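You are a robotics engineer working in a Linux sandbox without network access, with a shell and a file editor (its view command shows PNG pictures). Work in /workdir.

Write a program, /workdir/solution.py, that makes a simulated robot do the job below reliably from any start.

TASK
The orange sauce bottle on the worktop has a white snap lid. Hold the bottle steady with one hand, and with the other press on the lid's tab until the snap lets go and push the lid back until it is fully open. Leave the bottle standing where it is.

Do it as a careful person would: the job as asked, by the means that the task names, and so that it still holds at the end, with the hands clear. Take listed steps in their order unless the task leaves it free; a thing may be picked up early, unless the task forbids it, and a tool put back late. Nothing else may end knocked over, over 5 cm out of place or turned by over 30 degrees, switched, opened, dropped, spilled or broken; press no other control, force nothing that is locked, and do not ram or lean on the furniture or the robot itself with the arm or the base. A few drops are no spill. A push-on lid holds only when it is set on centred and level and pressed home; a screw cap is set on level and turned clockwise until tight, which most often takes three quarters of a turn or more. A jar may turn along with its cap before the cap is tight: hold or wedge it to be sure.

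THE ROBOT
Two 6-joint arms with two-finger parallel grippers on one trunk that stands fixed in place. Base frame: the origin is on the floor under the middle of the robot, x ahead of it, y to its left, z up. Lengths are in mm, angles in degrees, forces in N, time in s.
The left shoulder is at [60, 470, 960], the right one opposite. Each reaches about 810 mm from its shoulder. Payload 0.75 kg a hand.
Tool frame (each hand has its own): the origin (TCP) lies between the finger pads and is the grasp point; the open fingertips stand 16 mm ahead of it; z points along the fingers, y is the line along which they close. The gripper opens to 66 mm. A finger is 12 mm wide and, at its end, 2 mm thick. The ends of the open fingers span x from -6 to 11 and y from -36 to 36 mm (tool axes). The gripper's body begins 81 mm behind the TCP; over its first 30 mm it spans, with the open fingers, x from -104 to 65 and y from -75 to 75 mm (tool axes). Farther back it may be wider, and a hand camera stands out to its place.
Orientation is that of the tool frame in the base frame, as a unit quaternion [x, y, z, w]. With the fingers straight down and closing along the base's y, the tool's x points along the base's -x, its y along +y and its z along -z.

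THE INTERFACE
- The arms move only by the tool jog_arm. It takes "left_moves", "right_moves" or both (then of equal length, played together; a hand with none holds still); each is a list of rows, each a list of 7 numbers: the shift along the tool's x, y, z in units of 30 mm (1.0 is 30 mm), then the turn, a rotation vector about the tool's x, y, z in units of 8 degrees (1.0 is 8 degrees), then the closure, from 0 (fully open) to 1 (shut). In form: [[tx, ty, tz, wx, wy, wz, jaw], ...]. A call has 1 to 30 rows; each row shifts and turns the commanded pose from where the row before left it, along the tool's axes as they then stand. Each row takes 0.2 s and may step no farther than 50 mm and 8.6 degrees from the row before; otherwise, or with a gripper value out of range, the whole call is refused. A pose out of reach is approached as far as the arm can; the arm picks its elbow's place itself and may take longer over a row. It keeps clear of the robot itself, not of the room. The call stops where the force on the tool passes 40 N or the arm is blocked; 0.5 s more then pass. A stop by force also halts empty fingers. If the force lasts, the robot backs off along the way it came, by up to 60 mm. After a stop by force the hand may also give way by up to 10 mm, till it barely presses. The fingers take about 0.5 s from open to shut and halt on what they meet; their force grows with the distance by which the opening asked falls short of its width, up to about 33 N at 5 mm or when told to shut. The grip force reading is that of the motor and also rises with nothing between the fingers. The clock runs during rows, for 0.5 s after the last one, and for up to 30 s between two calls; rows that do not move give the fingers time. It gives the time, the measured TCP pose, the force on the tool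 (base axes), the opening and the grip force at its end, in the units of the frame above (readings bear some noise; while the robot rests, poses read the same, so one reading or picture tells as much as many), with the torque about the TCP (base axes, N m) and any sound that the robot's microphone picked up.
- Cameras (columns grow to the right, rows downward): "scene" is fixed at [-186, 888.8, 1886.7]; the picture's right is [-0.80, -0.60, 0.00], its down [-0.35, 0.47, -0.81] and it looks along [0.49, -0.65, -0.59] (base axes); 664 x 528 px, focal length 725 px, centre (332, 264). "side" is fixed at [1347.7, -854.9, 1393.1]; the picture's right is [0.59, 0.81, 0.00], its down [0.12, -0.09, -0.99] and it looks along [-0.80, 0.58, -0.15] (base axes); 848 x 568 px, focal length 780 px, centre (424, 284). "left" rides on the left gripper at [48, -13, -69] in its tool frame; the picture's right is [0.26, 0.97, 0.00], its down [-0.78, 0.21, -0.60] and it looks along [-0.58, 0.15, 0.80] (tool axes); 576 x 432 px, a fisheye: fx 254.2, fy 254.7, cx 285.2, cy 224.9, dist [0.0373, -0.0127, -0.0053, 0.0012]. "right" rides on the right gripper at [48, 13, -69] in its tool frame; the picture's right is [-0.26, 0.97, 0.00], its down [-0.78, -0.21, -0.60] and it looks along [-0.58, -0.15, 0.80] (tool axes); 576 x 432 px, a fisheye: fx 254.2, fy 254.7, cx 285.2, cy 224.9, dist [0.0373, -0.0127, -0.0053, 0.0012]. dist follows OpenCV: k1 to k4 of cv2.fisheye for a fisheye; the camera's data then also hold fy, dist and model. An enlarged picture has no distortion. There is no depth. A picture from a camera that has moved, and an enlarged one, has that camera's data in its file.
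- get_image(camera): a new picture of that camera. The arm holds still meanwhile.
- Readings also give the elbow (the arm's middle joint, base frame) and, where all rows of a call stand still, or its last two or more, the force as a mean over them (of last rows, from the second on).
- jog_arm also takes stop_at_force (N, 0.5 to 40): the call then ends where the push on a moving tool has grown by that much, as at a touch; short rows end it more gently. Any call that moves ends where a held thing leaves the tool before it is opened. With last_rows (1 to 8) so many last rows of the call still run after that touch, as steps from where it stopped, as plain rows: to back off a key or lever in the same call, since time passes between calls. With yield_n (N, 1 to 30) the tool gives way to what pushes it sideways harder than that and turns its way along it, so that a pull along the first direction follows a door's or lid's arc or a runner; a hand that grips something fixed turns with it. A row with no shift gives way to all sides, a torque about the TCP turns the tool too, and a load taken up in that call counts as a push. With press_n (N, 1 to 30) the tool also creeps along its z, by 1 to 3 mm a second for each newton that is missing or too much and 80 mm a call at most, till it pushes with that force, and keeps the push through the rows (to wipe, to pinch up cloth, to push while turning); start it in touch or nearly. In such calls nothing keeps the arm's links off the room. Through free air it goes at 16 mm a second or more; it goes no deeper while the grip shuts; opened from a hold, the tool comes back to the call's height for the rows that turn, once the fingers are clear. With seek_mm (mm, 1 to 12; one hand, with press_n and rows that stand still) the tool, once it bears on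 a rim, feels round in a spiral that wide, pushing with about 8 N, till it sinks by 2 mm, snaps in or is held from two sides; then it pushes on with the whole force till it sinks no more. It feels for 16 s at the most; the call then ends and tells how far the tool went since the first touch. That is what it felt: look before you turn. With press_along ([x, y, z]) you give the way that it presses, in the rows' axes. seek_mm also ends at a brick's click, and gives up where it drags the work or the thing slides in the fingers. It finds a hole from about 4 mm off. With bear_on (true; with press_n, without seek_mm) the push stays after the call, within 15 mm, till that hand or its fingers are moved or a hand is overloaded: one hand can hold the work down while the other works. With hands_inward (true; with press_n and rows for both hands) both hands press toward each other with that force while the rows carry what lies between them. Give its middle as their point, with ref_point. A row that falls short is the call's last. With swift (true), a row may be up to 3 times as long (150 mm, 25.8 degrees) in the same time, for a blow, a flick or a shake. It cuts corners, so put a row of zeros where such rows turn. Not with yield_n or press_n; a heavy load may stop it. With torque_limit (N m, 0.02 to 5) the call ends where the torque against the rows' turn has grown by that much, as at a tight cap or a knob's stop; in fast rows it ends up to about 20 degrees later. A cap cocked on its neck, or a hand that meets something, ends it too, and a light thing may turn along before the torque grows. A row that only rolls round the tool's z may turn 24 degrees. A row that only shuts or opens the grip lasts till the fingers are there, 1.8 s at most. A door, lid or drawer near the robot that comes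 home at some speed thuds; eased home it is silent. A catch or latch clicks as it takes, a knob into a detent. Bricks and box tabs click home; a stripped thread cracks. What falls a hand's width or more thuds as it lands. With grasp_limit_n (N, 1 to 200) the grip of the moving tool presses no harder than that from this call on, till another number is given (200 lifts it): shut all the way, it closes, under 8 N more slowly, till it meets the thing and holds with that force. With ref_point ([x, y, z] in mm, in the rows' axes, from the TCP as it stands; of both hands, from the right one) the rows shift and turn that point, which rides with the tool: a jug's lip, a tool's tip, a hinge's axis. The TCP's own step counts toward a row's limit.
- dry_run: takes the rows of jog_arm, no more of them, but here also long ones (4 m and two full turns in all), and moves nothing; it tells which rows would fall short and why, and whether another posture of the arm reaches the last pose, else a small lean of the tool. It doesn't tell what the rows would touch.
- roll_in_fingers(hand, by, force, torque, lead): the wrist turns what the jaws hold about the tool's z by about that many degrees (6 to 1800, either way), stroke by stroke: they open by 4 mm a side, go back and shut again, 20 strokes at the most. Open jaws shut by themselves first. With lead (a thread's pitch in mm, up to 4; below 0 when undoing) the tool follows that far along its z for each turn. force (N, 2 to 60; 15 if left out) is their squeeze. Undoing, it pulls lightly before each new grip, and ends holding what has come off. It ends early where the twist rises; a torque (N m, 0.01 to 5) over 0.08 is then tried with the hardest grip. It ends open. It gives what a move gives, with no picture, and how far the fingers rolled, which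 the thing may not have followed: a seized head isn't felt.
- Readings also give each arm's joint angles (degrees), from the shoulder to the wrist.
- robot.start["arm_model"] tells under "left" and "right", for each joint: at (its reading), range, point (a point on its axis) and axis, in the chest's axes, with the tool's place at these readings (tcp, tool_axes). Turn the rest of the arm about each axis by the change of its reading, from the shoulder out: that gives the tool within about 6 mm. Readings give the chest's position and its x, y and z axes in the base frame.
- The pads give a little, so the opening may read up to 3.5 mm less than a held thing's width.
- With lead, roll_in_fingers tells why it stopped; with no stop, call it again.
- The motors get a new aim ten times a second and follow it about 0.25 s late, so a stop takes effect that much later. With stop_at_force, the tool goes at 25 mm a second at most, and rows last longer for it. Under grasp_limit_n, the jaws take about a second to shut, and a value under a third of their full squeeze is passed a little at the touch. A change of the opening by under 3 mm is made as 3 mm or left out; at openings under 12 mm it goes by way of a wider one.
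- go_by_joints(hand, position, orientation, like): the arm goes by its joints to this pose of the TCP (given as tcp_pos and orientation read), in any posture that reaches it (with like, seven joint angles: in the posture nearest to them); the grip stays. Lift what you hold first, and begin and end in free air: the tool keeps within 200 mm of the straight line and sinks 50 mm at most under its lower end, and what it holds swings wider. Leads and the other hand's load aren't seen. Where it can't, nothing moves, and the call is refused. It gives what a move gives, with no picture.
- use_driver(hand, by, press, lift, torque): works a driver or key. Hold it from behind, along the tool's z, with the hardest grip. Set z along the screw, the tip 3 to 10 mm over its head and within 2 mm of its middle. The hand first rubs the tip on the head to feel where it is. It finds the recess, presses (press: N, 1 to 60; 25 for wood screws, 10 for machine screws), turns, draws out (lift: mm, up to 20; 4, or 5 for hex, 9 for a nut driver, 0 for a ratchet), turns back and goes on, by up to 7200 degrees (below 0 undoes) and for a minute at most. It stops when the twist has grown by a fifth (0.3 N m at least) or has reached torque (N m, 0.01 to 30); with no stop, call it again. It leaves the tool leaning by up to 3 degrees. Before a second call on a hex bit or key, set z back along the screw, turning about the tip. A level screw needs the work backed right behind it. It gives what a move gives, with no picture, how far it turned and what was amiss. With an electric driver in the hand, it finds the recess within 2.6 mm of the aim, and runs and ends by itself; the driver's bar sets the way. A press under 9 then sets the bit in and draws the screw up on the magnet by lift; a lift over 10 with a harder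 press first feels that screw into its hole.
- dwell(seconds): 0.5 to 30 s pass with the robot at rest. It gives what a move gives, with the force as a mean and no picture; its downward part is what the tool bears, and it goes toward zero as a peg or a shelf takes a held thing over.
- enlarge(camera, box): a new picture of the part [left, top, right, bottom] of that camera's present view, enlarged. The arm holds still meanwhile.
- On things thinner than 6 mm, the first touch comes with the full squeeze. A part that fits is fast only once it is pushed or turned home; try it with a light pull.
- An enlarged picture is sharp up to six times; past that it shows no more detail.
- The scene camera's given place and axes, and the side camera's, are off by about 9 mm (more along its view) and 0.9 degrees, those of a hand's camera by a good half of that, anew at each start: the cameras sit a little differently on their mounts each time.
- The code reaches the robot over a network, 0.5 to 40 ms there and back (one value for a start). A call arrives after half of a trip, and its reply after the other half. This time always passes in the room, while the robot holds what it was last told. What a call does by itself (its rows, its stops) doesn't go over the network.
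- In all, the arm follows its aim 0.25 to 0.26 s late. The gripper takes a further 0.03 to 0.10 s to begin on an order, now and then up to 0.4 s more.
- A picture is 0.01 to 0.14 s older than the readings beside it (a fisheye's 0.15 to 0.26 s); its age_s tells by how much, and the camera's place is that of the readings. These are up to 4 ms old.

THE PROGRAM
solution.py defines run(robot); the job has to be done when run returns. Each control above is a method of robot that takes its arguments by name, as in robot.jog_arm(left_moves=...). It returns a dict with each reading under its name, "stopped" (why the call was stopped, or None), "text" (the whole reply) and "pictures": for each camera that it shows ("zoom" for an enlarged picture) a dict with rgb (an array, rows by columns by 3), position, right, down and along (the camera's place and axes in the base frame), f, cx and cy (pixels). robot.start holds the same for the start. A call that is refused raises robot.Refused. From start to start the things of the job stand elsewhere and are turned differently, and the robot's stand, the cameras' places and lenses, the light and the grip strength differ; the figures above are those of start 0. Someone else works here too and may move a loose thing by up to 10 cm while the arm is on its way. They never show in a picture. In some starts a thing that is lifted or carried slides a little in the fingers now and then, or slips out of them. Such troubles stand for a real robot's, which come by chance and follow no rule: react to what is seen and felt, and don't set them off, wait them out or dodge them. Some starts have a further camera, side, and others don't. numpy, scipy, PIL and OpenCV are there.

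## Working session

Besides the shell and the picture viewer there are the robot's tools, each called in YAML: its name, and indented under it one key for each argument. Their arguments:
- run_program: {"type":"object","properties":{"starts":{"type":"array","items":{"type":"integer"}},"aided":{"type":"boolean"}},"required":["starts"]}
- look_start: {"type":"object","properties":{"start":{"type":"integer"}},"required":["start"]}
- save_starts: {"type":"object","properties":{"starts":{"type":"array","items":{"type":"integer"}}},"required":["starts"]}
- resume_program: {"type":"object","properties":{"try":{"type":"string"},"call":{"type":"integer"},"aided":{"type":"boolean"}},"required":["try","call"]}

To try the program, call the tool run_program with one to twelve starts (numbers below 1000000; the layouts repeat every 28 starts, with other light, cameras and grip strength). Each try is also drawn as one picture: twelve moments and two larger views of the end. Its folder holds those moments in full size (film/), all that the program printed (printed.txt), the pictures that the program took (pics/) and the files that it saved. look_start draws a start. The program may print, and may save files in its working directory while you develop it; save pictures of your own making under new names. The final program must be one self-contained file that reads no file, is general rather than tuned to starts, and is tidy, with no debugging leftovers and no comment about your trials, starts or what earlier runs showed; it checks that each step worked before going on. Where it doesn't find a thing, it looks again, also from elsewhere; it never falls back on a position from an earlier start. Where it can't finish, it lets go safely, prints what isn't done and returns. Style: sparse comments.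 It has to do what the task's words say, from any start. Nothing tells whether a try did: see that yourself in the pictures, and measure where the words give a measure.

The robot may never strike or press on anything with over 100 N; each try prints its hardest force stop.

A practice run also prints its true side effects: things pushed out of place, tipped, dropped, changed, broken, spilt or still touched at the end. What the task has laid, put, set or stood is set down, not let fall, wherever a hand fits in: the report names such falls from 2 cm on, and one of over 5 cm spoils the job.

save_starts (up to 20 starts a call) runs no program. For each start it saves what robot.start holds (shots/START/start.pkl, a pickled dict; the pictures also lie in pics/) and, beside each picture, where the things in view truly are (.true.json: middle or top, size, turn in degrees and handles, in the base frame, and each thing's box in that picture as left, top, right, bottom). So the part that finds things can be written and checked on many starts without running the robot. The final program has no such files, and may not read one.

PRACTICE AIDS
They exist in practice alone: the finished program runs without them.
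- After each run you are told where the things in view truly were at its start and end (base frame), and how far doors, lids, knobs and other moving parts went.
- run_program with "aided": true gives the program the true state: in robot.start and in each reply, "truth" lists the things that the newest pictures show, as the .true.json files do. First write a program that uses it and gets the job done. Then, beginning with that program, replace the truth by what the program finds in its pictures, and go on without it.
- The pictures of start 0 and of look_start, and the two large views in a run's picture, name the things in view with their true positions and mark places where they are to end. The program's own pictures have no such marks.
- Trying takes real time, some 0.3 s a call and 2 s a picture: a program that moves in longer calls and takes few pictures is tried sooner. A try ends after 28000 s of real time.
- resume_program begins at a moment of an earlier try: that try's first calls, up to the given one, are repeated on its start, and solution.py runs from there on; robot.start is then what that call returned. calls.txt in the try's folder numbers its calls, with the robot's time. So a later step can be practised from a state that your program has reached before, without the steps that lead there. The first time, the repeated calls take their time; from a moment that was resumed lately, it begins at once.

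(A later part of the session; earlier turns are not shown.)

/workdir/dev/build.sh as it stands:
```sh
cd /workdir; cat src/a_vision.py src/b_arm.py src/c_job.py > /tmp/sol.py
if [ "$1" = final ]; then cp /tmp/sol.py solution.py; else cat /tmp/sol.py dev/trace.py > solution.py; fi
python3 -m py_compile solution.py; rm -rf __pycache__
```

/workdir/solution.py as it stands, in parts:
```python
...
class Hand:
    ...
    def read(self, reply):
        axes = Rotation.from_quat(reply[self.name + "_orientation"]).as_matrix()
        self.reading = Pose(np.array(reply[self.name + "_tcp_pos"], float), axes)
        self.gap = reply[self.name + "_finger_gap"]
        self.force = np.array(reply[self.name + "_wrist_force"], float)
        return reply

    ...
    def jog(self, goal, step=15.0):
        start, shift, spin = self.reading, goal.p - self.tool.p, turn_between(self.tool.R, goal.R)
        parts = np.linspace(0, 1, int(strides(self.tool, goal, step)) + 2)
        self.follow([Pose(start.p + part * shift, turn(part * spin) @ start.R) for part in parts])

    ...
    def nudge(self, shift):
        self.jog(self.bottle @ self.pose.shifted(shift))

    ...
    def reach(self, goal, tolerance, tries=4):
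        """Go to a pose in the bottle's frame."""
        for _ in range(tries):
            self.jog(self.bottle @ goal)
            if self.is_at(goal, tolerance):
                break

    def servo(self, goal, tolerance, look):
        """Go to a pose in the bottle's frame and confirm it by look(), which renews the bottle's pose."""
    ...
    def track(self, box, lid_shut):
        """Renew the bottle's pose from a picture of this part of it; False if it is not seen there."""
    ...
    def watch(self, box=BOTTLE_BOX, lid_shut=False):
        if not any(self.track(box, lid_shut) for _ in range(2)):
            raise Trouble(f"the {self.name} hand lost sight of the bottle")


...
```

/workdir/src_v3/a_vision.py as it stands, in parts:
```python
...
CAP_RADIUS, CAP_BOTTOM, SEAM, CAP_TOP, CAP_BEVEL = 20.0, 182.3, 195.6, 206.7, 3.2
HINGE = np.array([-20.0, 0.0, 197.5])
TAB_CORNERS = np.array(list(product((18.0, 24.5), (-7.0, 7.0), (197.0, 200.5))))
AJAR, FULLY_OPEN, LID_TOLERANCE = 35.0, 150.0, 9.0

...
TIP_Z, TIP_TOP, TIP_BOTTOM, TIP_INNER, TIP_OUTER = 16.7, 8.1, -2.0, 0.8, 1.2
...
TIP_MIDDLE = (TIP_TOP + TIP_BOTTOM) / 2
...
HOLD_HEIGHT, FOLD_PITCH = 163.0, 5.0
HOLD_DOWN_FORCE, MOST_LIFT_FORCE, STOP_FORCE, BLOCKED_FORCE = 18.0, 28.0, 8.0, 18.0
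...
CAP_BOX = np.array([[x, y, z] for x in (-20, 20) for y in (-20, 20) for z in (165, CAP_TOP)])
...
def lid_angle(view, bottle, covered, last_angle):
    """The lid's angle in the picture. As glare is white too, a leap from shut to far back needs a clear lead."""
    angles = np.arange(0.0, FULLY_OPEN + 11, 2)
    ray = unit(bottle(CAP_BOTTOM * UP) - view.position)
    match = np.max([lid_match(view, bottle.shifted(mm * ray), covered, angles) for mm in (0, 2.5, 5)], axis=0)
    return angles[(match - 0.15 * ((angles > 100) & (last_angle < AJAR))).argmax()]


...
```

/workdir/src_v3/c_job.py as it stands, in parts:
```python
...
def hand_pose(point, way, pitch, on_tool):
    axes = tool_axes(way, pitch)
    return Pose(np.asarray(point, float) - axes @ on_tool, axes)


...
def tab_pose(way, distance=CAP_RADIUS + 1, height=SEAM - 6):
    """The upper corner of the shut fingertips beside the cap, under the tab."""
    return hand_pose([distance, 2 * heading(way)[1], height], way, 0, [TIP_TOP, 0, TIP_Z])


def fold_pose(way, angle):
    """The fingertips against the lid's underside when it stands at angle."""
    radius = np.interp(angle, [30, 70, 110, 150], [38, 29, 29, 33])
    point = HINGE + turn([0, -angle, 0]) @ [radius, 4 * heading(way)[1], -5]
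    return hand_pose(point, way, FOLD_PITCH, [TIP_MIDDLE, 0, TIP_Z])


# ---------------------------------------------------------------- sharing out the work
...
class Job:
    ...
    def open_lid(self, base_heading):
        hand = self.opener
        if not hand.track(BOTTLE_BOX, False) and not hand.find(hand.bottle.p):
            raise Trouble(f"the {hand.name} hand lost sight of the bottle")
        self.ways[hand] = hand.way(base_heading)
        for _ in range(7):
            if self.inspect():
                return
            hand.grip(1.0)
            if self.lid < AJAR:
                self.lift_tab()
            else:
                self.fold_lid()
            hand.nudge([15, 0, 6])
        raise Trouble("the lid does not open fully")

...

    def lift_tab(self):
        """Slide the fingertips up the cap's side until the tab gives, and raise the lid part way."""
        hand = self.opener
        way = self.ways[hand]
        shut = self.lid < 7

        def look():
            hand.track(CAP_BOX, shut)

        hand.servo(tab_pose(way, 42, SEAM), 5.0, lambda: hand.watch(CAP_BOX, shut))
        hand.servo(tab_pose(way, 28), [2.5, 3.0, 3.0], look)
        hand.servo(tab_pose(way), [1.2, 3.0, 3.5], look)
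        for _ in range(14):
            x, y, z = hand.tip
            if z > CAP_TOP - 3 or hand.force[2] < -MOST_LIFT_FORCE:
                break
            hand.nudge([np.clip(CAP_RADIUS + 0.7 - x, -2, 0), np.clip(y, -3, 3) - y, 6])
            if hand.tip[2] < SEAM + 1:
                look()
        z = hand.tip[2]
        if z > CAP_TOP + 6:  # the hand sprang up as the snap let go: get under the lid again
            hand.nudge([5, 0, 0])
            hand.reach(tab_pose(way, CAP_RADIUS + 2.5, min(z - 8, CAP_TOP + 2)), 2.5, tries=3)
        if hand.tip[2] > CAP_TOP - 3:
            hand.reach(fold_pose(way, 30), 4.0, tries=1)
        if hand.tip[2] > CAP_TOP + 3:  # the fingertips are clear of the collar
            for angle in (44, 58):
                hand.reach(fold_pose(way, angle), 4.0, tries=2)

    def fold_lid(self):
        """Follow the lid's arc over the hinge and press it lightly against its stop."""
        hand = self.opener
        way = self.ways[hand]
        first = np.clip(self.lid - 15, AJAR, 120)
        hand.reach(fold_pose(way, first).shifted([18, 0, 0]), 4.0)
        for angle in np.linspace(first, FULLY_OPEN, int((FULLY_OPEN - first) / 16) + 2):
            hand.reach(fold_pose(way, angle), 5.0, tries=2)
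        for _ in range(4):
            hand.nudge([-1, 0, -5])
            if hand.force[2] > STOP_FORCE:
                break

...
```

View /tmp/m1.png

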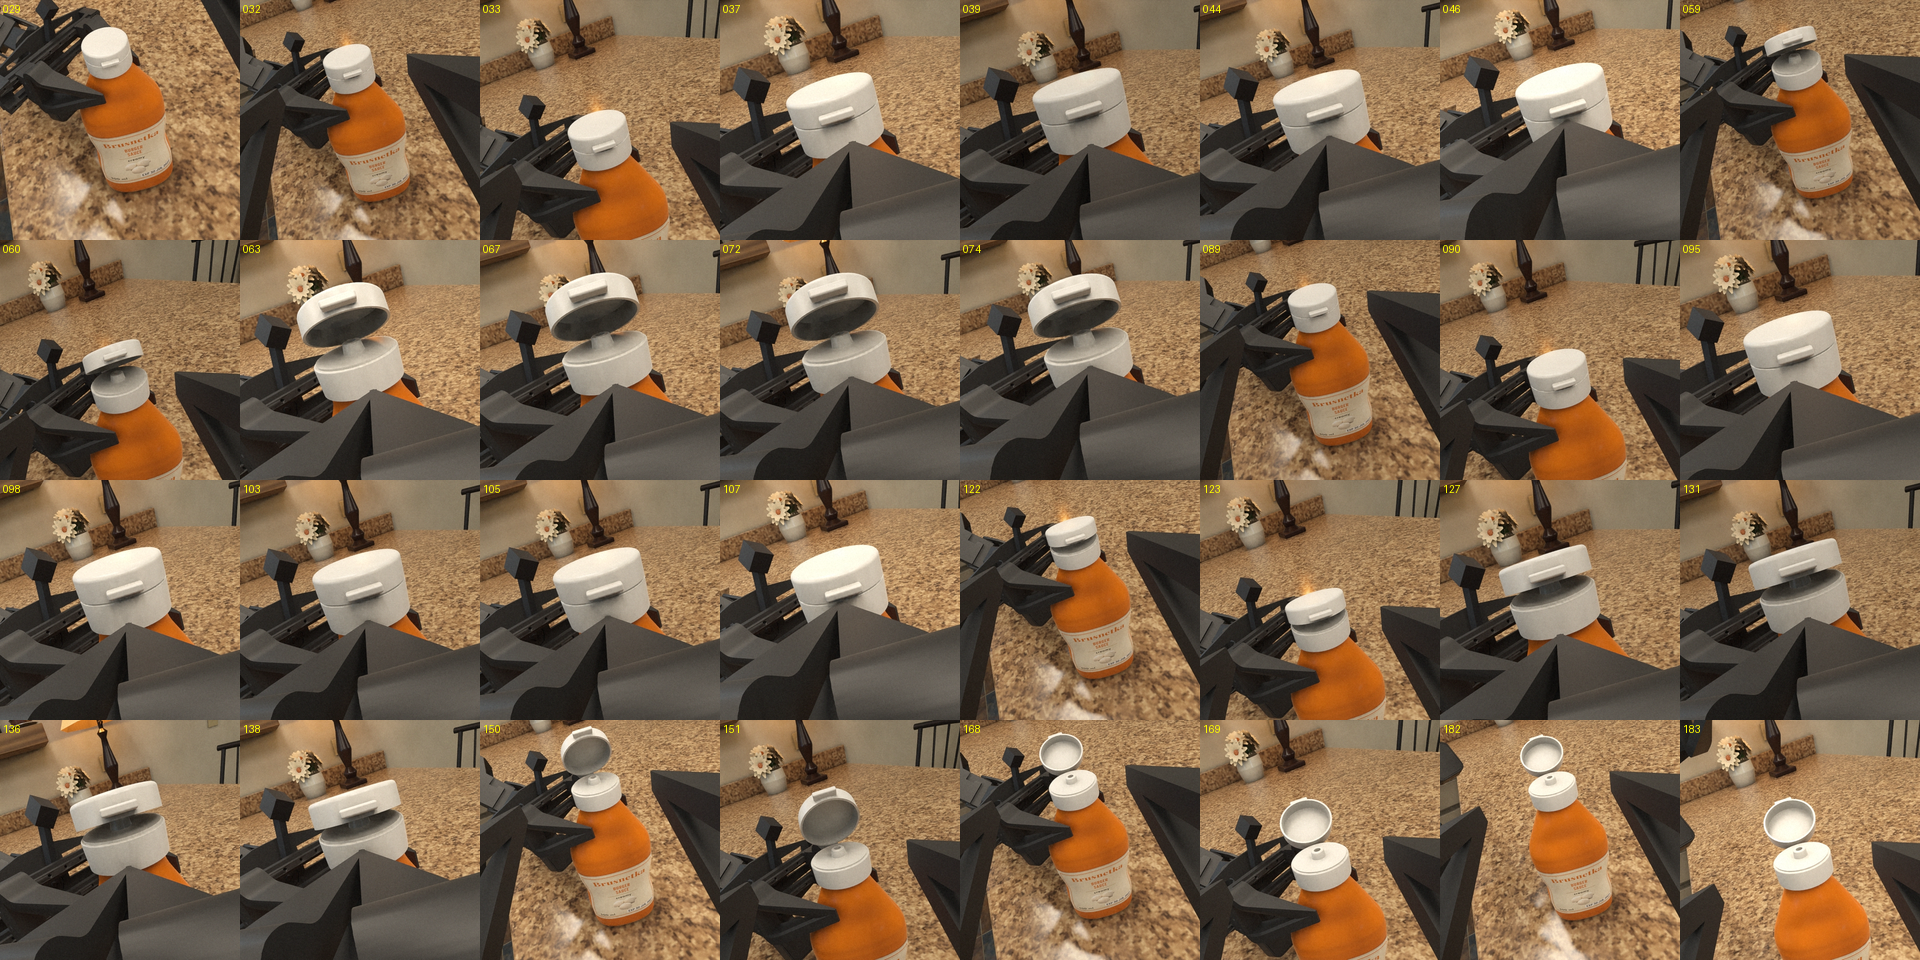

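View /tmp/m2.png

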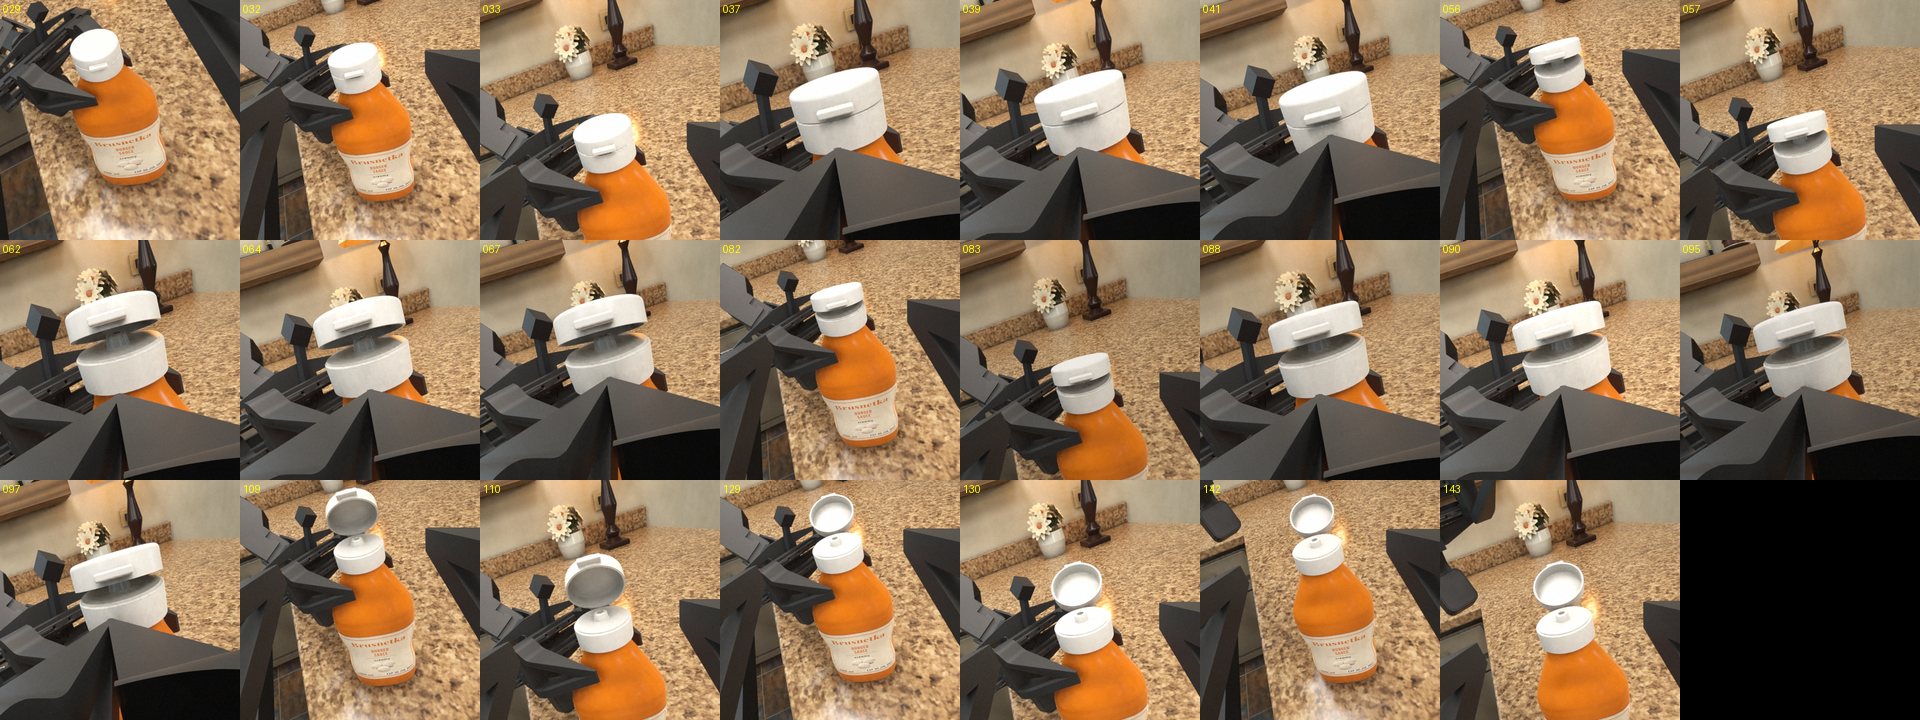

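```bash
cd /workdir && cp solution.py dev/final_a302.py && sh dev/build.sh
```

```text
(no output)
```

run_program:
  starts: [28021,28022,28008]
  aided: true

```text
start 28021: the program ran to its end; ended at 112 s after 82 calls; force stops 0; side effects: none; picture: runs/031_start28021/film.png
truly, at the start (base frame, mm): burger sauce bottle middle [408.0, 34.0, 1012.0], turned -18.0 degrees; burger sauce bottle flip lid middle [408.0, 34.0, 1114.0], turned to -0.0 degrees (shut 0.0, open 150.0)
truly, at the end (base frame, mm): burger sauce bottle middle [408.0, 33.0, 1012.0], turned -19.0 degrees; burger sauce bottle flip lid middle [420.0, 70.0, 1118.0], turned to 150.0 degrees (shut 0.0, open 150.0)
truly, parts that move: burger sauce bottle flip lid turns from 0 (shut) to 150 (open) degrees: -0 at the start, -0 to 150 on the way, 150 at the end; casserole drawer slides from 0 (shut) to 456 (open) mm: 0 at the start, 0 to 0 on the way, 0 at the end
right psi 0 hold 43; 2/-0.0 56/54.6 146/150.0 146/150.0 The bottle stands and its lid is fully open (seen at 146 degrees).

start 28022: the program ran to its end; ended at 112 s after 83 calls; force stops 0; side effects: none; picture: runs/031_start28022/film.png
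truly, at the start (base frame, mm): burger sauce bottle middle [453.0, 5.0, 1012.0], turned -13.0 degrees; burger sauce bottle flip lid middle [453.0, 5.0, 1114.0], turned to -0.0 degrees (shut 0.0, open 150.0)
truly, at the end (base frame, mm): burger sauce bottle middle [454.0, 4.0, 1012.0], turned -14.0 degrees; burger sauce bottle flip lid middle [463.0, 43.0, 1118.0], turned to 150.0 degrees (shut 0.0, open 150.0)
truly, parts that move: burger sauce bottle flip lid turns from 0 (shut) to 150 (open) degrees: -0 at the start, -0 to 150 on the way, 150 at the end
right psi -8 hold 41; 2/-0.0 62/59.5 146/150.0 146/150.0 The bottle stands and its lid is fully open (seen at 146 degrees).

start 28008: the program ran to its end; ended at 116 s after 87 calls; force stops 0; side effects: none; picture: runs/031_start28008/film.png
truly, at the start (base frame, mm): burger sauce bottle middle [496.0, -48.0, 1012.0], turned 124.0 degrees; burger sauce bottle flip lid middle [496.0, -48.0, 1114.0], turned to -0.0 degrees (shut 0.0, open 150.0)
truly, at the end (base frame, mm): burger sauce bottle middle [495.0, -48.0, 1012.0], turned 125.0 degrees; burger sauce bottle flip lid middle [463.0, -71.0, 1118.0], turned to 150.0 degrees (shut 0.0, open 150.0)
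truly, parts that move: burger sauce bottle flip lid turns from 0 (shut) to 150 (open) degrees: -0 at the start, -0 to 150 on the way, 150 at the end
left psi 62 hold 29; 2/-0.0 62/61.6 146/150.0 146/150.0 The bottle stands and its lid is fully open (seen at 146 degrees).
```

```bash
cd /workdir && cat > dev/probe2.py <<'E'
import numpy as np
from scipy.spatial.transform import Rotation
def run(robot):
    s = robot.start
    R = Rotation.from_quat(s['right_orientation']).as_matrix()
    tip = np.array(s['right_tcp_pos']) + R @ [8.1, 0, 16.7]
    a = np.radians(-13 - 90); B = np.array([[np.cos(a), np.sin(a), 0], [-np.sin(a), np.cos(a), 0], [0, 0, 1]])
    print('tip', (B @ (tip - [454, 4, 914])).round(1), 'F', s['right_wrist_force'], 'q', s['right_joint angles'])
E
cp dev/probe2.py solution.py
```

```text
(no output)
```

resume_program:
  try: "030_start28022"
  call: 59

```text
start 28022: the program ran to its end; ended at 80 s after 0 calls; force stops 0; side effects: ketchup is still touched; picture: runs/032_start28022/film.png
truly, at the start (base frame, mm): burger sauce bottle middle [453.0, 5.0, 1012.0], turned -13.0 degrees; burger sauce bottle flip lid middle [453.0, 5.0, 1114.0], turned to -0.0 degrees (shut 0.0, open 150.0)
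truly, at the end (base frame, mm): burger sauce bottle middle [454.0, 4.0, 1012.0], turned -14.0 degrees; burger sauce bottle flip lid middle [455.0, 8.0, 1124.0], turned to 29.2 degrees (shut 0.0, open 150.0); casserole drawer middle [555.0, -25.0, 745.0], slid to 0.0 (shut 0.0, open 456.0)
truly, parts that move: burger sauce bottle flip lid turns from 0 (shut) to 150 (open) degrees: -0 at the start, -0 to 40.3 on the way, 29.2 at the end; casserole drawer slides from 0 (shut) to 456 (open) mm: 0 at the start, 0 to 0 on the way, 0 at the end
tip [ 13.7 -14.5 175.1] F [10.8, 10.7, -4.1] q [42.0, 14.5, 0.0, 104.8, 134.0, 36.4, 39.9]
```

resume_program:
  try: "030_start28022"
  call: 63

```text
start 28022: the program ran to its end; ended at 83 s after 0 calls; force stops 0; side effects: ketchup is still touched; picture: runs/033_start28022/film.png
truly, at the start (base frame, mm): burger sauce bottle middle [453.0, 5.0, 1012.0], turned -13.0 degrees; burger sauce bottle flip lid middle [453.0, 5.0, 1114.0], turned to -0.0 degrees (shut 0.0, open 150.0)
truly, at the end (base frame, mm): burger sauce bottle middle [454.0, 5.0, 1012.0], turned -14.0 degrees; burger sauce bottle flip lid middle [456.0, 9.0, 1124.0], turned to 29.1 degrees (shut 0.0, open 150.0)
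truly, parts that move: burger sauce bottle flip lid turns from 0 (shut) to 150 (open) degrees: -0 at the start, -0 to 29.2 on the way, 29.1 at the end
tip [ 12.  -11.2 183.1] F [-3.6, -5.6, -14.7] q [41.7, 14.2, 0.0, 103.1, 130.7, 34.8, 43.3]
```

resume_program:
  try: "030_start28022"
  call: 64

```text
start 28022: the program ran to its end; ended at 84 s after 0 calls; force stops 0; side effects: ketchup is still touched; picture: runs/034_start28022/film.png
truly, at the start (base frame, mm): burger sauce bottle middle [453.0, 5.0, 1012.0], turned -13.0 degrees; burger sauce bottle flip lid middle [453.0, 5.0, 1114.0], turned to -0.0 degrees (shut 0.0, open 150.0)
truly, at the end (base frame, mm): burger sauce bottle middle [454.0, 5.0, 1012.0], turned -14.0 degrees; burger sauce bottle flip lid middle [455.0, 9.0, 1124.0], turned to 29.1 degrees (shut 0.0, open 150.0)
truly, parts that move: burger sauce bottle flip lid turns from 0 (shut) to 150 (open) degrees: -0 at the start, -0 to 29.2 on the way, 29.1 at the end
tip [ 11.6  -7.5 191.2] F [1.2, -3.7, -14.5] q [41.6, 14.0, 0.0, 102.1, 130.4, 34.2, 44.0]
```

resume_program:
  try: "030_start28022"
  call: 65

```text
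start 28022: the program ran to its end; ended at 86 s after 0 calls; force stops 0; side effects: ketchup is still touched; picture: runs/035_start28022/film.png
truly, at the start (base frame, mm): burger sauce bottle middle [453.0, 5.0, 1012.0], turned -13.0 degrees; burger sauce bottle flip lid middle [453.0, 5.0, 1114.0], turned to -0.0 degrees (shut 0.0, open 150.0)
truly, at the end (base frame, mm): burger sauce bottle middle [454.0, 5.0, 1012.0], turned -14.0 degrees; burger sauce bottle flip lid middle [455.0, 10.0, 1125.0], turned to 33.5 degrees (shut 0.0, open 150.0)
truly, parts that move: burger sauce bottle flip lid turns from 0 (shut) to 150 (open) degrees: -0 at the start, -0 to 33.5 on the way, 33.5 at the end
tip [  8.6 -17.8 220.7] F [2.3, 0.2, -9.2] q [42.6, 10.8, 0.0, 98.6, 118.4, 28.7, 56.6]
```

resume_program:
  try: "030_start28022"
  call: 66

```text
start 28022: the program ran to its end; ended at 87 s after 0 calls; force stops 0; side effects: ketchup is still touched; ketchup lid is still touched; picture: runs/036_start28022/film.png
truly, at the start (base frame, mm): burger sauce bottle middle [453.0, 5.0, 1012.0], turned -13.0 degrees; burger sauce bottle flip lid middle [453.0, 5.0, 1114.0], turned to -0.0 degrees (shut 0.0, open 150.0)
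truly, at the end (base frame, mm): burger sauce bottle middle [454.0, 5.0, 1012.0], turned -14.0 degrees; burger sauce bottle flip lid middle [456.0, 10.0, 1125.0], turned to 34.1 degrees (shut 0.0, open 150.0)
truly, parts that move: burger sauce bottle flip lid turns from 0 (shut) to 150 (open) degrees: -0 at the start, -0 to 34.1 on the way, 34.1 at the end
tip [  2.9 -13.4 223.1] F [-12.4, -13.8, 0.9] q [42.8, 11.8, 0.0, 96.6, 117.1, 27.8, 58.0]
```

resume_program:
  try: "030_start28022"
  call: 67

```text
start 28022: the program ran to its end; ended at 88 s after 0 calls; force stops 0; side effects: ketchup is still touched; ketchup lid is still touched; picture: runs/037_start28022/film.png
truly, at the start (base frame, mm): burger sauce bottle middle [453.0, 5.0, 1012.0], turned -13.0 degrees; burger sauce bottle flip lid middle [453.0, 5.0, 1114.0], turned to -0.0 degrees (shut 0.0, open 150.0)
truly, at the end (base frame, mm): burger sauce bottle middle [455.0, 6.0, 1012.0], turned -14.0 degrees; burger sauce bottle flip lid middle [457.0, 11.0, 1124.0], turned to 29.5 degrees (shut 0.0, open 150.0)
truly, parts that move: burger sauce bottle flip lid turns from 0 (shut) to 150 (open) degrees: -0 at the start, -0 to 34.1 on the way, 29.5 at the end
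tip [  2.7 -11.2 220.9] F [-8.0, -12.6, 6.3] q [42.7, 12.0, 0.0, 96.2, 114.9, 27.0, 60.7]
```

resume_program:
  try: "030_start28022"
  call: 68

```text
start 28022: the program ran to its end; ended at 90 s after 0 calls; force stops 0; side effects: ketchup is still touched; ketchup lid is still touched; picture: runs/038_start28022/film.png
truly, at the start (base frame, mm): burger sauce bottle middle [453.0, 5.0, 1012.0], turned -13.0 degrees; burger sauce bottle flip lid middle [453.0, 5.0, 1114.0], turned to -0.0 degrees (shut 0.0, open 150.0)
truly, at the end (base frame, mm): burger sauce bottle middle [456.0, 6.0, 1012.0], turned -14.0 degrees; burger sauce bottle flip lid middle [459.0, 15.0, 1128.0], turned to 44.8 degrees (shut 0.0, open 150.0)
truly, parts that move: burger sauce bottle flip lid turns from 0 (shut) to 150 (open) degrees: -0 at the start, -0 to 44.8 on the way, 44.8 at the end
tip [ -5.9 -10.8 229.6] F [-11.3, -18.5, 6.4] q [43.3, 13.0, 0.0, 93.9, 115.8, 26.5, 59.7]
```

resume_program:
  try: "030_start28022"
  call: 69

```text
start 28022: the program ran to its end; ended at 91 s after 0 calls; force stops 0; side effects: ketchup is still touched; ketchup lid is still touched; picture: runs/039_start28022/film.png
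truly, at the start (base frame, mm): burger sauce bottle middle [453.0, 5.0, 1012.0], turned -13.0 degrees; burger sauce bottle flip lid middle [453.0, 5.0, 1114.0], turned to -0.0 degrees (shut 0.0, open 150.0)
truly, at the end (base frame, mm): burger sauce bottle middle [457.0, 7.0, 1012.0], turned -13.0 degrees; burger sauce bottle flip lid middle [460.0, 15.0, 1126.0], turned to 35.6 degrees (shut 0.0, open 150.0)
truly, parts that move: burger sauce bottle flip lid turns from 0 (shut) to 150 (open) degrees: -0 at the start, -0 to 44.8 on the way, 35.6 at the end
tip [ -4.2  -8.3 224.9] F [0.1, -9.6, 13.8] q [43.0, 13.0, 0.0, 94.1, 114.2, 26.3, 61.8]
```

resume_program:
  try: "030_start28022"
  call: 70

```text
start 28022: the program ran to its end; ended at 93 s after 0 calls; force stops 0; side effects: ketchup is still touched; ketchup lid is still touched; picture: runs/040_start28022/film.png
truly, at the start (base frame, mm): burger sauce bottle middle [453.0, 5.0, 1012.0], turned -13.0 degrees; burger sauce bottle flip lid middle [453.0, 5.0, 1114.0], turned to -0.0 degrees (shut 0.0, open 150.0)
truly, at the end (base frame, mm): burger sauce bottle middle [456.0, 6.0, 1012.0], turned -14.0 degrees; burger sauce bottle flip lid middle [457.0, 8.0, 1120.0], turned to 15.5 degrees (shut 0.0, open 150.0)
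truly, parts that move: burger sauce bottle flip lid turns from 0 (shut) to 150 (open) degrees: -0 at the start, -0 to 35.6 on the way, 15.5 at the end
tip [  6.  -11.  212.4] F [7.4, 6.6, 1.8] q [42.6, 11.6, 0.0, 97.0, 112.2, 26.1, 62.6]
```

```bash
cd /workdir && python3 - <<'E'
p='src/c_job.py'; s=open(p).read()
a=s.index("    def lift_tab(self):"); b=s.index("    def fold_lid(self):")
new='''    def lift_tab(self):
        """Bring the shut fingertips under the tab and raise the lid part way."""
        hand = self.opener
        way = self.ways[hand]
        shut = self.lid < 7
        entry = tab_pose(way, CAP_RADIUS + 2.5, CAP_TOP + 2.5)

        def look():
            hand.track(CAP_BOX, shut)

        hand.servo(tab_pose(way, 42, SEAM), 5.0, lambda: hand.watch(CAP_BOX, shut))
        hand.servo(tab_pose(way, 28), [2.5, 3.0, 3.0], look)
        if self.lid > AJAR:
            hand.reach(entry, 2.5)
        else:
            self.press_tab(look)
        if hand.tip[2] > CAP_TOP + 6:  # the hand sprang up as the snap let go
            hand.nudge([5, 0, 0])
            hand.reach(entry, 2.5)
        if hand.tip[2] > CAP_TOP - 3:
            hand.jog(hand.bottle @ fold_pose(way, 30))
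        for angle in (44, 58):
            if is_under_lid(hand.tip):
                hand.jog(hand.bottle @ fold_pose(way, angle))

    def press_tab(self, look):
        """Slide the fingertips up the cap's side until the tab gives."""
        hand = self.opener
        hand.servo(tab_pose(self.ways[hand]), [1.2, 3.0, 3.5], look)
        for _ in range(14):
            x, y, z = hand.tip
            if z > CAP_TOP - 1 or hand.force[2] < -MOST_LIFT_FORCE:
                break
            hand.nudge([np.clip(CAP_RADIUS + 0.7 - x, -2, 0), np.clip(y, -3, 3) - y, 6])
            if hand.tip[2] < SEAM + 1:
                look()

'''
s=s[:a]+new+s[b:]
s=s.replace("[38, 29, 29, 33]","[34.5, 29, 29, 33]")
s=s.replace("            if self.lid < AJAR:\n","            if self.lid < RAISED:\n")
s=s.replace("np.clip(self.lid - 15, AJAR, 120)","np.clip(self.lid - 15, 30, 120)")
old='''    return hand_pose(point, way, FOLD_PITCH, [TIP_MIDDLE, 0, TIP_Z])

'''
assert s.count(old)==1
s=s.replace(old,old+'''
def is_under_lid(tip):
    """Whether the fingertips are above the collar and have not slipped past the tab."""
    x, _, z = tip - HINGE
    return tip[2] > CAP_TOP + 3 and np.hypot(x, z) < TAB_REACH - 2

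''')
open(p,'w').write(s)
p='src/a_vision.py'; s=open(p).read()
s=s.replace("AJAR, FULLY_OPEN, LID_TOLERANCE = 35.0, 150.0, 9.0","TAB_REACH = TAB_CORNERS[:, 0].max() - HINGE[0]\nAJAR, RAISED, FULLY_OPEN, LID_TOLERANCE = 23.0, 41.0, 150.0, 9.0")
s=s.replace("(last_angle < AJAR)","(last_angle < RAISED)")
open(p,'w').write(s)
E
sh dev/build.sh && grep -n "AJAR\|RAISED\|TAB_REACH" solution.py && sed -n '/^def fold_pose/,/^Plan/p' solution.py
```

```text
24:TAB_REACH = TAB_CORNERS[:, 0].max() - HINGE[0]
25:AJAR, RAISED, FULLY_OPEN, LID_TOLERANCE = 23.0, 41.0, 150.0, 9.0
425:    return angles[(match - 0.15 * ((angles > 100) & (last_angle < RAISED))).argmax()]
779:    return tip[2] > CAP_TOP + 3 and np.hypot(x, z) < TAB_REACH - 2
903:            if self.lid < RAISED:
932:        if self.lid > AJAR:
def fold_pose(way, angle):
    """The fingertips against the lid's underside when it stands at angle."""
    radius = np.interp(angle, [30, 70, 110, 150], [34.5, 29, 29, 33])
    point = HINGE + turn([0, -angle, 0]) @ [radius, 4 * heading(way)[1], -5]
    return hand_pose(point, way, FOLD_PITCH, [TIP_MIDDLE, 0, TIP_Z])


def is_under_lid(tip):
    """Whether the fingertips are above the collar and have not slipped past the tab."""
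    x, _, z = tip - HINGE
    return tip[2] > CAP_TOP + 3 and np.hypot(x, z) < TAB_REACH - 2


# ---------------------------------------------------------------- sharing out the work

Plan = namedtuple("Plan", "opener opener_heading holder holder_heading")
```

run_program:
  starts: [28021,28022,1427,1402,28049,28050,28055,28030,28040,28045,28032,28036]
  aided: true

```text
start 28021: the program ran to its end; ended at 112 s after 82 calls; force stops 0; side effects: none; picture: runs/041_start28021/film.png
truly, at the start (base frame, mm): burger sauce bottle middle [408.0, 34.0, 1012.0], turned -18.0 degrees; burger sauce bottle flip lid middle [408.0, 34.0, 1114.0], turned to -0.0 degrees (shut 0.0, open 150.0)
truly, at the end (base frame, mm): burger sauce bottle middle [409.0, 34.0, 1012.0], turned -19.0 degrees; burger sauce bottle flip lid middle [422.0, 71.0, 1118.0], turned to 150.0 degrees (shut 0.0, open 150.0)
truly, parts that move: burger sauce bottle flip lid turns from 0 (shut) to 150 (open) degrees: -0 at the start, -0 to 150 on the way, 150 at the end; casserole drawer slides from 0 (shut) to 456 (open) mm: 0 at the start, 0 to 0 on the way, 0 at the end
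right psi 0 hold 43; 2/-0.0 58/54.1 146/150.0 146/150.0 The bottle stands and its lid is fully open (seen at 146 degrees).

start 28022: the program ran to its end; ended at 115 s after 85 calls; force stops 0; side effects: none; picture: runs/041_start28022/film.png
truly, at the start (base frame, mm): burger sauce bottle middle [453.0, 5.0, 1012.0], turned -13.0 degrees; burger sauce bottle flip lid middle [453.0, 5.0, 1114.0], turned to -0.0 degrees (shut 0.0, open 150.0)
truly, at the end (base frame, mm): burger sauce bottle middle [454.0, 4.0, 1012.0], turned -14.0 degrees; burger sauce bottle flip lid middle [464.0, 43.0, 1118.0], turned to 150.0 degrees (shut 0.0, open 150.0)
truly, parts that move: burger sauce bottle flip lid turns from 0 (shut) to 150 (open) degrees: -0 at the start, -0 to 150 on the way, 150 at the end
right psi -8 hold 41; 2/-0.0 60/57.8 146/150.0 148/150.0 The bottle stands and its lid is fully open (seen at 148 degrees).

start 1427: the program ran to its end; ended at 116 s after 89 calls; force stops 0; side effects: none; picture: runs/041_start1427/film.png
truly, at the start (base frame, mm): burger sauce bottle middle [421.0, -137.0, 1012.0], turned -171.0 degrees; burger sauce bottle flip lid middle [421.0, -137.0, 1114.0], turned to -0.0 degrees (shut 0.0, open 150.0)
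truly, at the end (base frame, mm): burger sauce bottle middle [424.0, -137.0, 1012.0], turned -170.0 degrees; burger sauce bottle flip lid middle [431.0, -176.0, 1118.0], turned to 150.0 degrees (shut 0.0, open 150.0)
truly, parts that move: burger sauce bottle flip lid turns from 0 (shut) to 150 (open) degrees: -0 at the start, -0 to 150 on the way, 150 at the end; casserole drawer slides from 0 (shut) to 456 (open) mm: 0 at the start, 0 to 0 on the way, 0 at the end
left psi 4 hold -45; 2/-0.0 58/57.8 146/150.0 148/150.0 The bottle stands and its lid is fully open (seen at 148 degrees).

start 1402: the program ran to its end; ended at 135 s after 101 calls; force stops 0; side effects: none; picture: runs/041_start1402/film.png
truly, at the start (base frame, mm): burger sauce bottle middle [494.0, -146.0, 1012.0], turned 100.0 degrees; burger sauce bottle flip lid middle [494.0, -146.0, 1114.0], turned to -0.0 degrees (shut 0.0, open 150.0)
truly, at the end (base frame, mm): burger sauce bottle middle [494.0, -145.0, 1012.0], turned 101.0 degrees; burger sauce bottle flip lid middle [455.0, -153.0, 1118.0], turned to 150.0 degrees (shut 0.0, open 150.0)
truly, parts that move: burger sauce bottle flip lid turns from 0 (shut) to 150 (open) degrees: -0 at the start, -0 to 150 on the way, 150 at the end; casserole drawer slides from 0 (shut) to 456 (open) mm: 0 at the start, 0 to 0 on the way, 0 at the end
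right psi -82 hold -50; 0/-0.0 18/15.9 66/64.8 148/150.0 148/150.0 The bottle stands and its lid is fully open (seen at 148 degrees).

start 28049: the program ran to its end; ended at 120 s after 92 calls; force stops 0; side effects: none; picture: runs/041_start28049/film.png
truly, at the start (base frame, mm): burger sauce bottle middle [408.0, 34.0, 1012.0], turned -18.0 degrees; burger sauce bottle flip lid middle [408.0, 34.0, 1114.0], turned to -0.0 degrees (shut 0.0, open 150.0)
truly, at the end (base frame, mm): burger sauce bottle middle [407.0, 34.0, 1012.0], turned -19.0 degrees; burger sauce bottle flip lid middle [420.0, 72.0, 1118.0], turned to 150.0 degrees (shut 0.0, open 150.0)
truly, parts that move: burger sauce bottle flip lid turns from 0 (shut) to 150 (open) degrees: -0 at the start, -0 to 150 on the way, 150 at the end; casserole drawer slides from 0 (shut) to 456 (open) mm: 0 at the start, 0 to 0 on the way, 0 at the end
right psi -1 hold 39; 2/-0.0 54/54.1 146/150.0 148/150.0 The bottle stands and its lid is fully open (seen at 148 degrees).

start 28050: the program ran to its end; ended at 118 s after 92 calls; force stops 0; side effects: none; picture: runs/041_start28050/film.png
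truly, at the start (base frame, mm): burger sauce bottle middle [453.0, 5.0, 1012.0], turned -13.0 degrees; burger sauce bottle flip lid middle [453.0, 5.0, 1114.0], turned to -0.0 degrees (shut 0.0, open 150.0)
truly, at the end (base frame, mm): burger sauce bottle middle [454.0, 4.0, 1012.0], turned -14.0 degrees; burger sauce bottle flip lid middle [463.0, 42.0, 1118.0], turned to 150.0 degrees (shut 0.0, open 150.0)
truly, parts that move: burger sauce bottle flip lid turns from 0 (shut) to 150 (open) degrees: -0 at the start, -0 to 150 on the way, 150 at the end; casserole drawer slides from 0 (shut) to 456 (open) mm: 0 at the start, 0 to 0 on the way, 0 at the end
right psi -8 hold 36; 2/-0.0 58/55.2 148/150.0 148/150.0 The bottle stands and its lid is fully open (seen at 148 degrees).

start 28055: the program ran to its end; ended at 108 s after 84 calls; force stops 0; side effects: none; picture: runs/041_start28055/film.png
truly, at the start (base frame, mm): burger sauce bottle middle [421.0, -137.0, 1012.0], turned -171.0 degrees; burger sauce bottle flip lid middle [421.0, -137.0, 1114.0], turned to -0.0 degrees (shut 0.0, open 150.0)
truly, at the end (base frame, mm): burger sauce bottle middle [420.0, -137.0, 1012.0], turned -170.0 degrees; burger sauce bottle flip lid middle [427.0, -176.0, 1118.0], turned to 150.0 degrees (shut 0.0, open 150.0)
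truly, parts that move: burger sauce bottle flip lid turns from 0 (shut) to 150 (open) degrees: -0 at the start, -0 to 150 on the way, 150 at the end
left psi 4 hold -40; 2/-0.0 60/58.6 146/150.0 146/150.0 The bottle stands and its lid is fully open (seen at 146 degrees).

start 28030: the program ran to its end; ended at 245 s after 199 calls; force stops 0; side effects: none; picture: runs/041_start28030/film.png
truly, at the start (base frame, mm): burger sauce bottle middle [494.0, -146.0, 1012.0], turned 100.0 degrees; burger sauce bottle flip lid middle [494.0, -146.0, 1114.0], turned to -0.0 degrees (shut 0.0, open 150.0)
truly, at the end (base frame, mm): burger sauce bottle middle [495.0, -145.0, 1012.0], turned 103.0 degrees; burger sauce bottle flip lid middle [491.0, -146.0, 1124.0], turned to 30.4 degrees (shut 0.0, open 150.0)
truly, parts that move: burger sauce bottle flip lid turns from 0 (shut) to 150 (open) degrees: -0 at the start, -0 to 31.3 on the way, 30.4 at the end; casserole drawer slides from 0 (shut) to 456 (open) mm: 0 at the start, 0 to 0 on the way, 0 at the end
right psi -82 hold -50; 0/-0.0 32/31.3 Attempt given up: the right hand lost sight of the bottle.
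right psi -84 hold -51; 32/31.1 Attempt given up: the right hand lost sight of the bottle.
right psi -84 hold -52; 32/30.8 Attempt given up: the right hand lost sight of the bottle.
right psi -85 hold -53; 32/30.6 Attempt given up: the right hand lost sight of the bottle.
NOT DONE: the lid is not confirmed to be fully open.

start 28040: the program ran to its end; ended at 113 s after 86 calls; force stops 0; side effects: none; picture: runs/041_start28040/film.png
truly, at the start (base frame, mm): burger sauce bottle middle [510.0, -34.0, 1012.0], turned 117.0 degrees; burger sauce bottle flip lid middle [510.0, -34.0, 1114.0], turned to -0.0 degrees (shut 0.0, open 150.0)
truly, at the end (base frame, mm): burger sauce bottle middle [511.0, -33.0, 1012.0], turned 117.0 degrees; burger sauce bottle flip lid middle [476.0, -51.0, 1118.0], turned to 150.0 degrees (shut 0.0, open 150.0)
truly, parts that move: burger sauce bottle flip lid turns from 0 (shut) to 150 (open) degrees: -0 at the start, -0 to 150 on the way, 150 at the end; casserole drawer slides from 0 (shut) to 456 (open) mm: 0 at the start, 0 to 0 on the way, 0 at the end
left psi 63 hold 33; 0/-0.0 62/62.5 146/150.0 148/150.0 The bottle stands and its lid is fully open (seen at 148 degrees).

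start 28045: the program ran to its end; ended at 123 s after 93 calls; force stops 0; side effects: none; picture: runs/041_start28045/film.png
truly, at the start (base frame, mm): burger sauce bottle middle [599.0, 55.0, 1012.0], turned -78.0 degrees; burger sauce bottle flip lid middle [599.0, 55.0, 1114.0], turned to -0.0 degrees (shut 0.0, open 150.0)
truly, at the end (base frame, mm): burger sauce bottle middle [598.0, 54.0, 1012.0], turned -79.0 degrees; burger sauce bottle flip lid middle [637.0, 62.0, 1117.0], turned to 150.0 degrees (shut 0.0, open 150.0)
truly, parts that move: burger sauce bottle flip lid turns from 0 (shut) to 150 (open) degrees: -0 at the start, -0 to 150 on the way, 150 at the end; pot drawer slides from 0 (shut) to 456 (open) mm: 0 at the start, 0 to 0 on the way, 0 at the end
left psi -64 hold -134; 0/-0.0 66/64.9 150/150.0 148/150.0 The bottle stands and its lid is fully open (seen at 148 degrees).

start 28032: the program ran to its end; ended at 119 s after 88 calls; force stops 0; side effects: none; picture: runs/041_start28032/film.png
truly, at the start (base frame, mm): burger sauce bottle middle [531.0, -18.0, 1012.0], turned 175.0 degrees; burger sauce bottle flip lid middle [531.0, -18.0, 1114.0], turned to -0.0 degrees (shut 0.0, open 150.0)
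truly, at the end (base frame, mm): burger sauce bottle middle [532.0, -17.0, 1012.0], turned 176.0 degrees; burger sauce bottle flip lid middle [529.0, -57.0, 1118.0], turned to 150.0 degrees (shut 0.0, open 150.0)
truly, parts that move: burger sauce bottle flip lid turns from 0 (shut) to 150 (open) degrees: -0 at the start, -0 to 150 on the way, 150 at the end; casserole drawer slides from 0 (shut) to 456 (open) mm: 0 at the start, 0 to 0 on the way, 0 at the end
left psi 16 hold -49; 2/-0.0 62/61.9 146/150.0 148/150.0 The bottle stands and its lid is fully open (seen at 148 degrees).

start 28036: the program ran to its end; ended at 119 s after 92 calls; force stops 0; side effects: none; picture: runs/041_start28036/film.png
truly, at the start (base frame, mm): burger sauce bottle middle [496.0, -48.0, 1012.0], turned 124.0 degrees; burger sauce bottle flip lid middle [496.0, -48.0, 1114.0], turned to -0.0 degrees (shut 0.0, open 150.0)
truly, at the end (base frame, mm): burger sauce bottle middle [497.0, -47.0, 1012.0], turned 124.0 degrees; burger sauce bottle flip lid middle [464.0, -69.0, 1118.0], turned to 150.0 degrees (shut 0.0, open 150.0)
truly, parts that move: burger sauce bottle flip lid turns from 0 (shut) to 150 (open) degrees: -0 at the start, -0 to 150 on the way, 150 at the end
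left psi 54 hold 32; 0/-0.0 62/61.9 148/150.0 146/150.0 The bottle stands and its lid is fully open (seen at 146 degrees).
```

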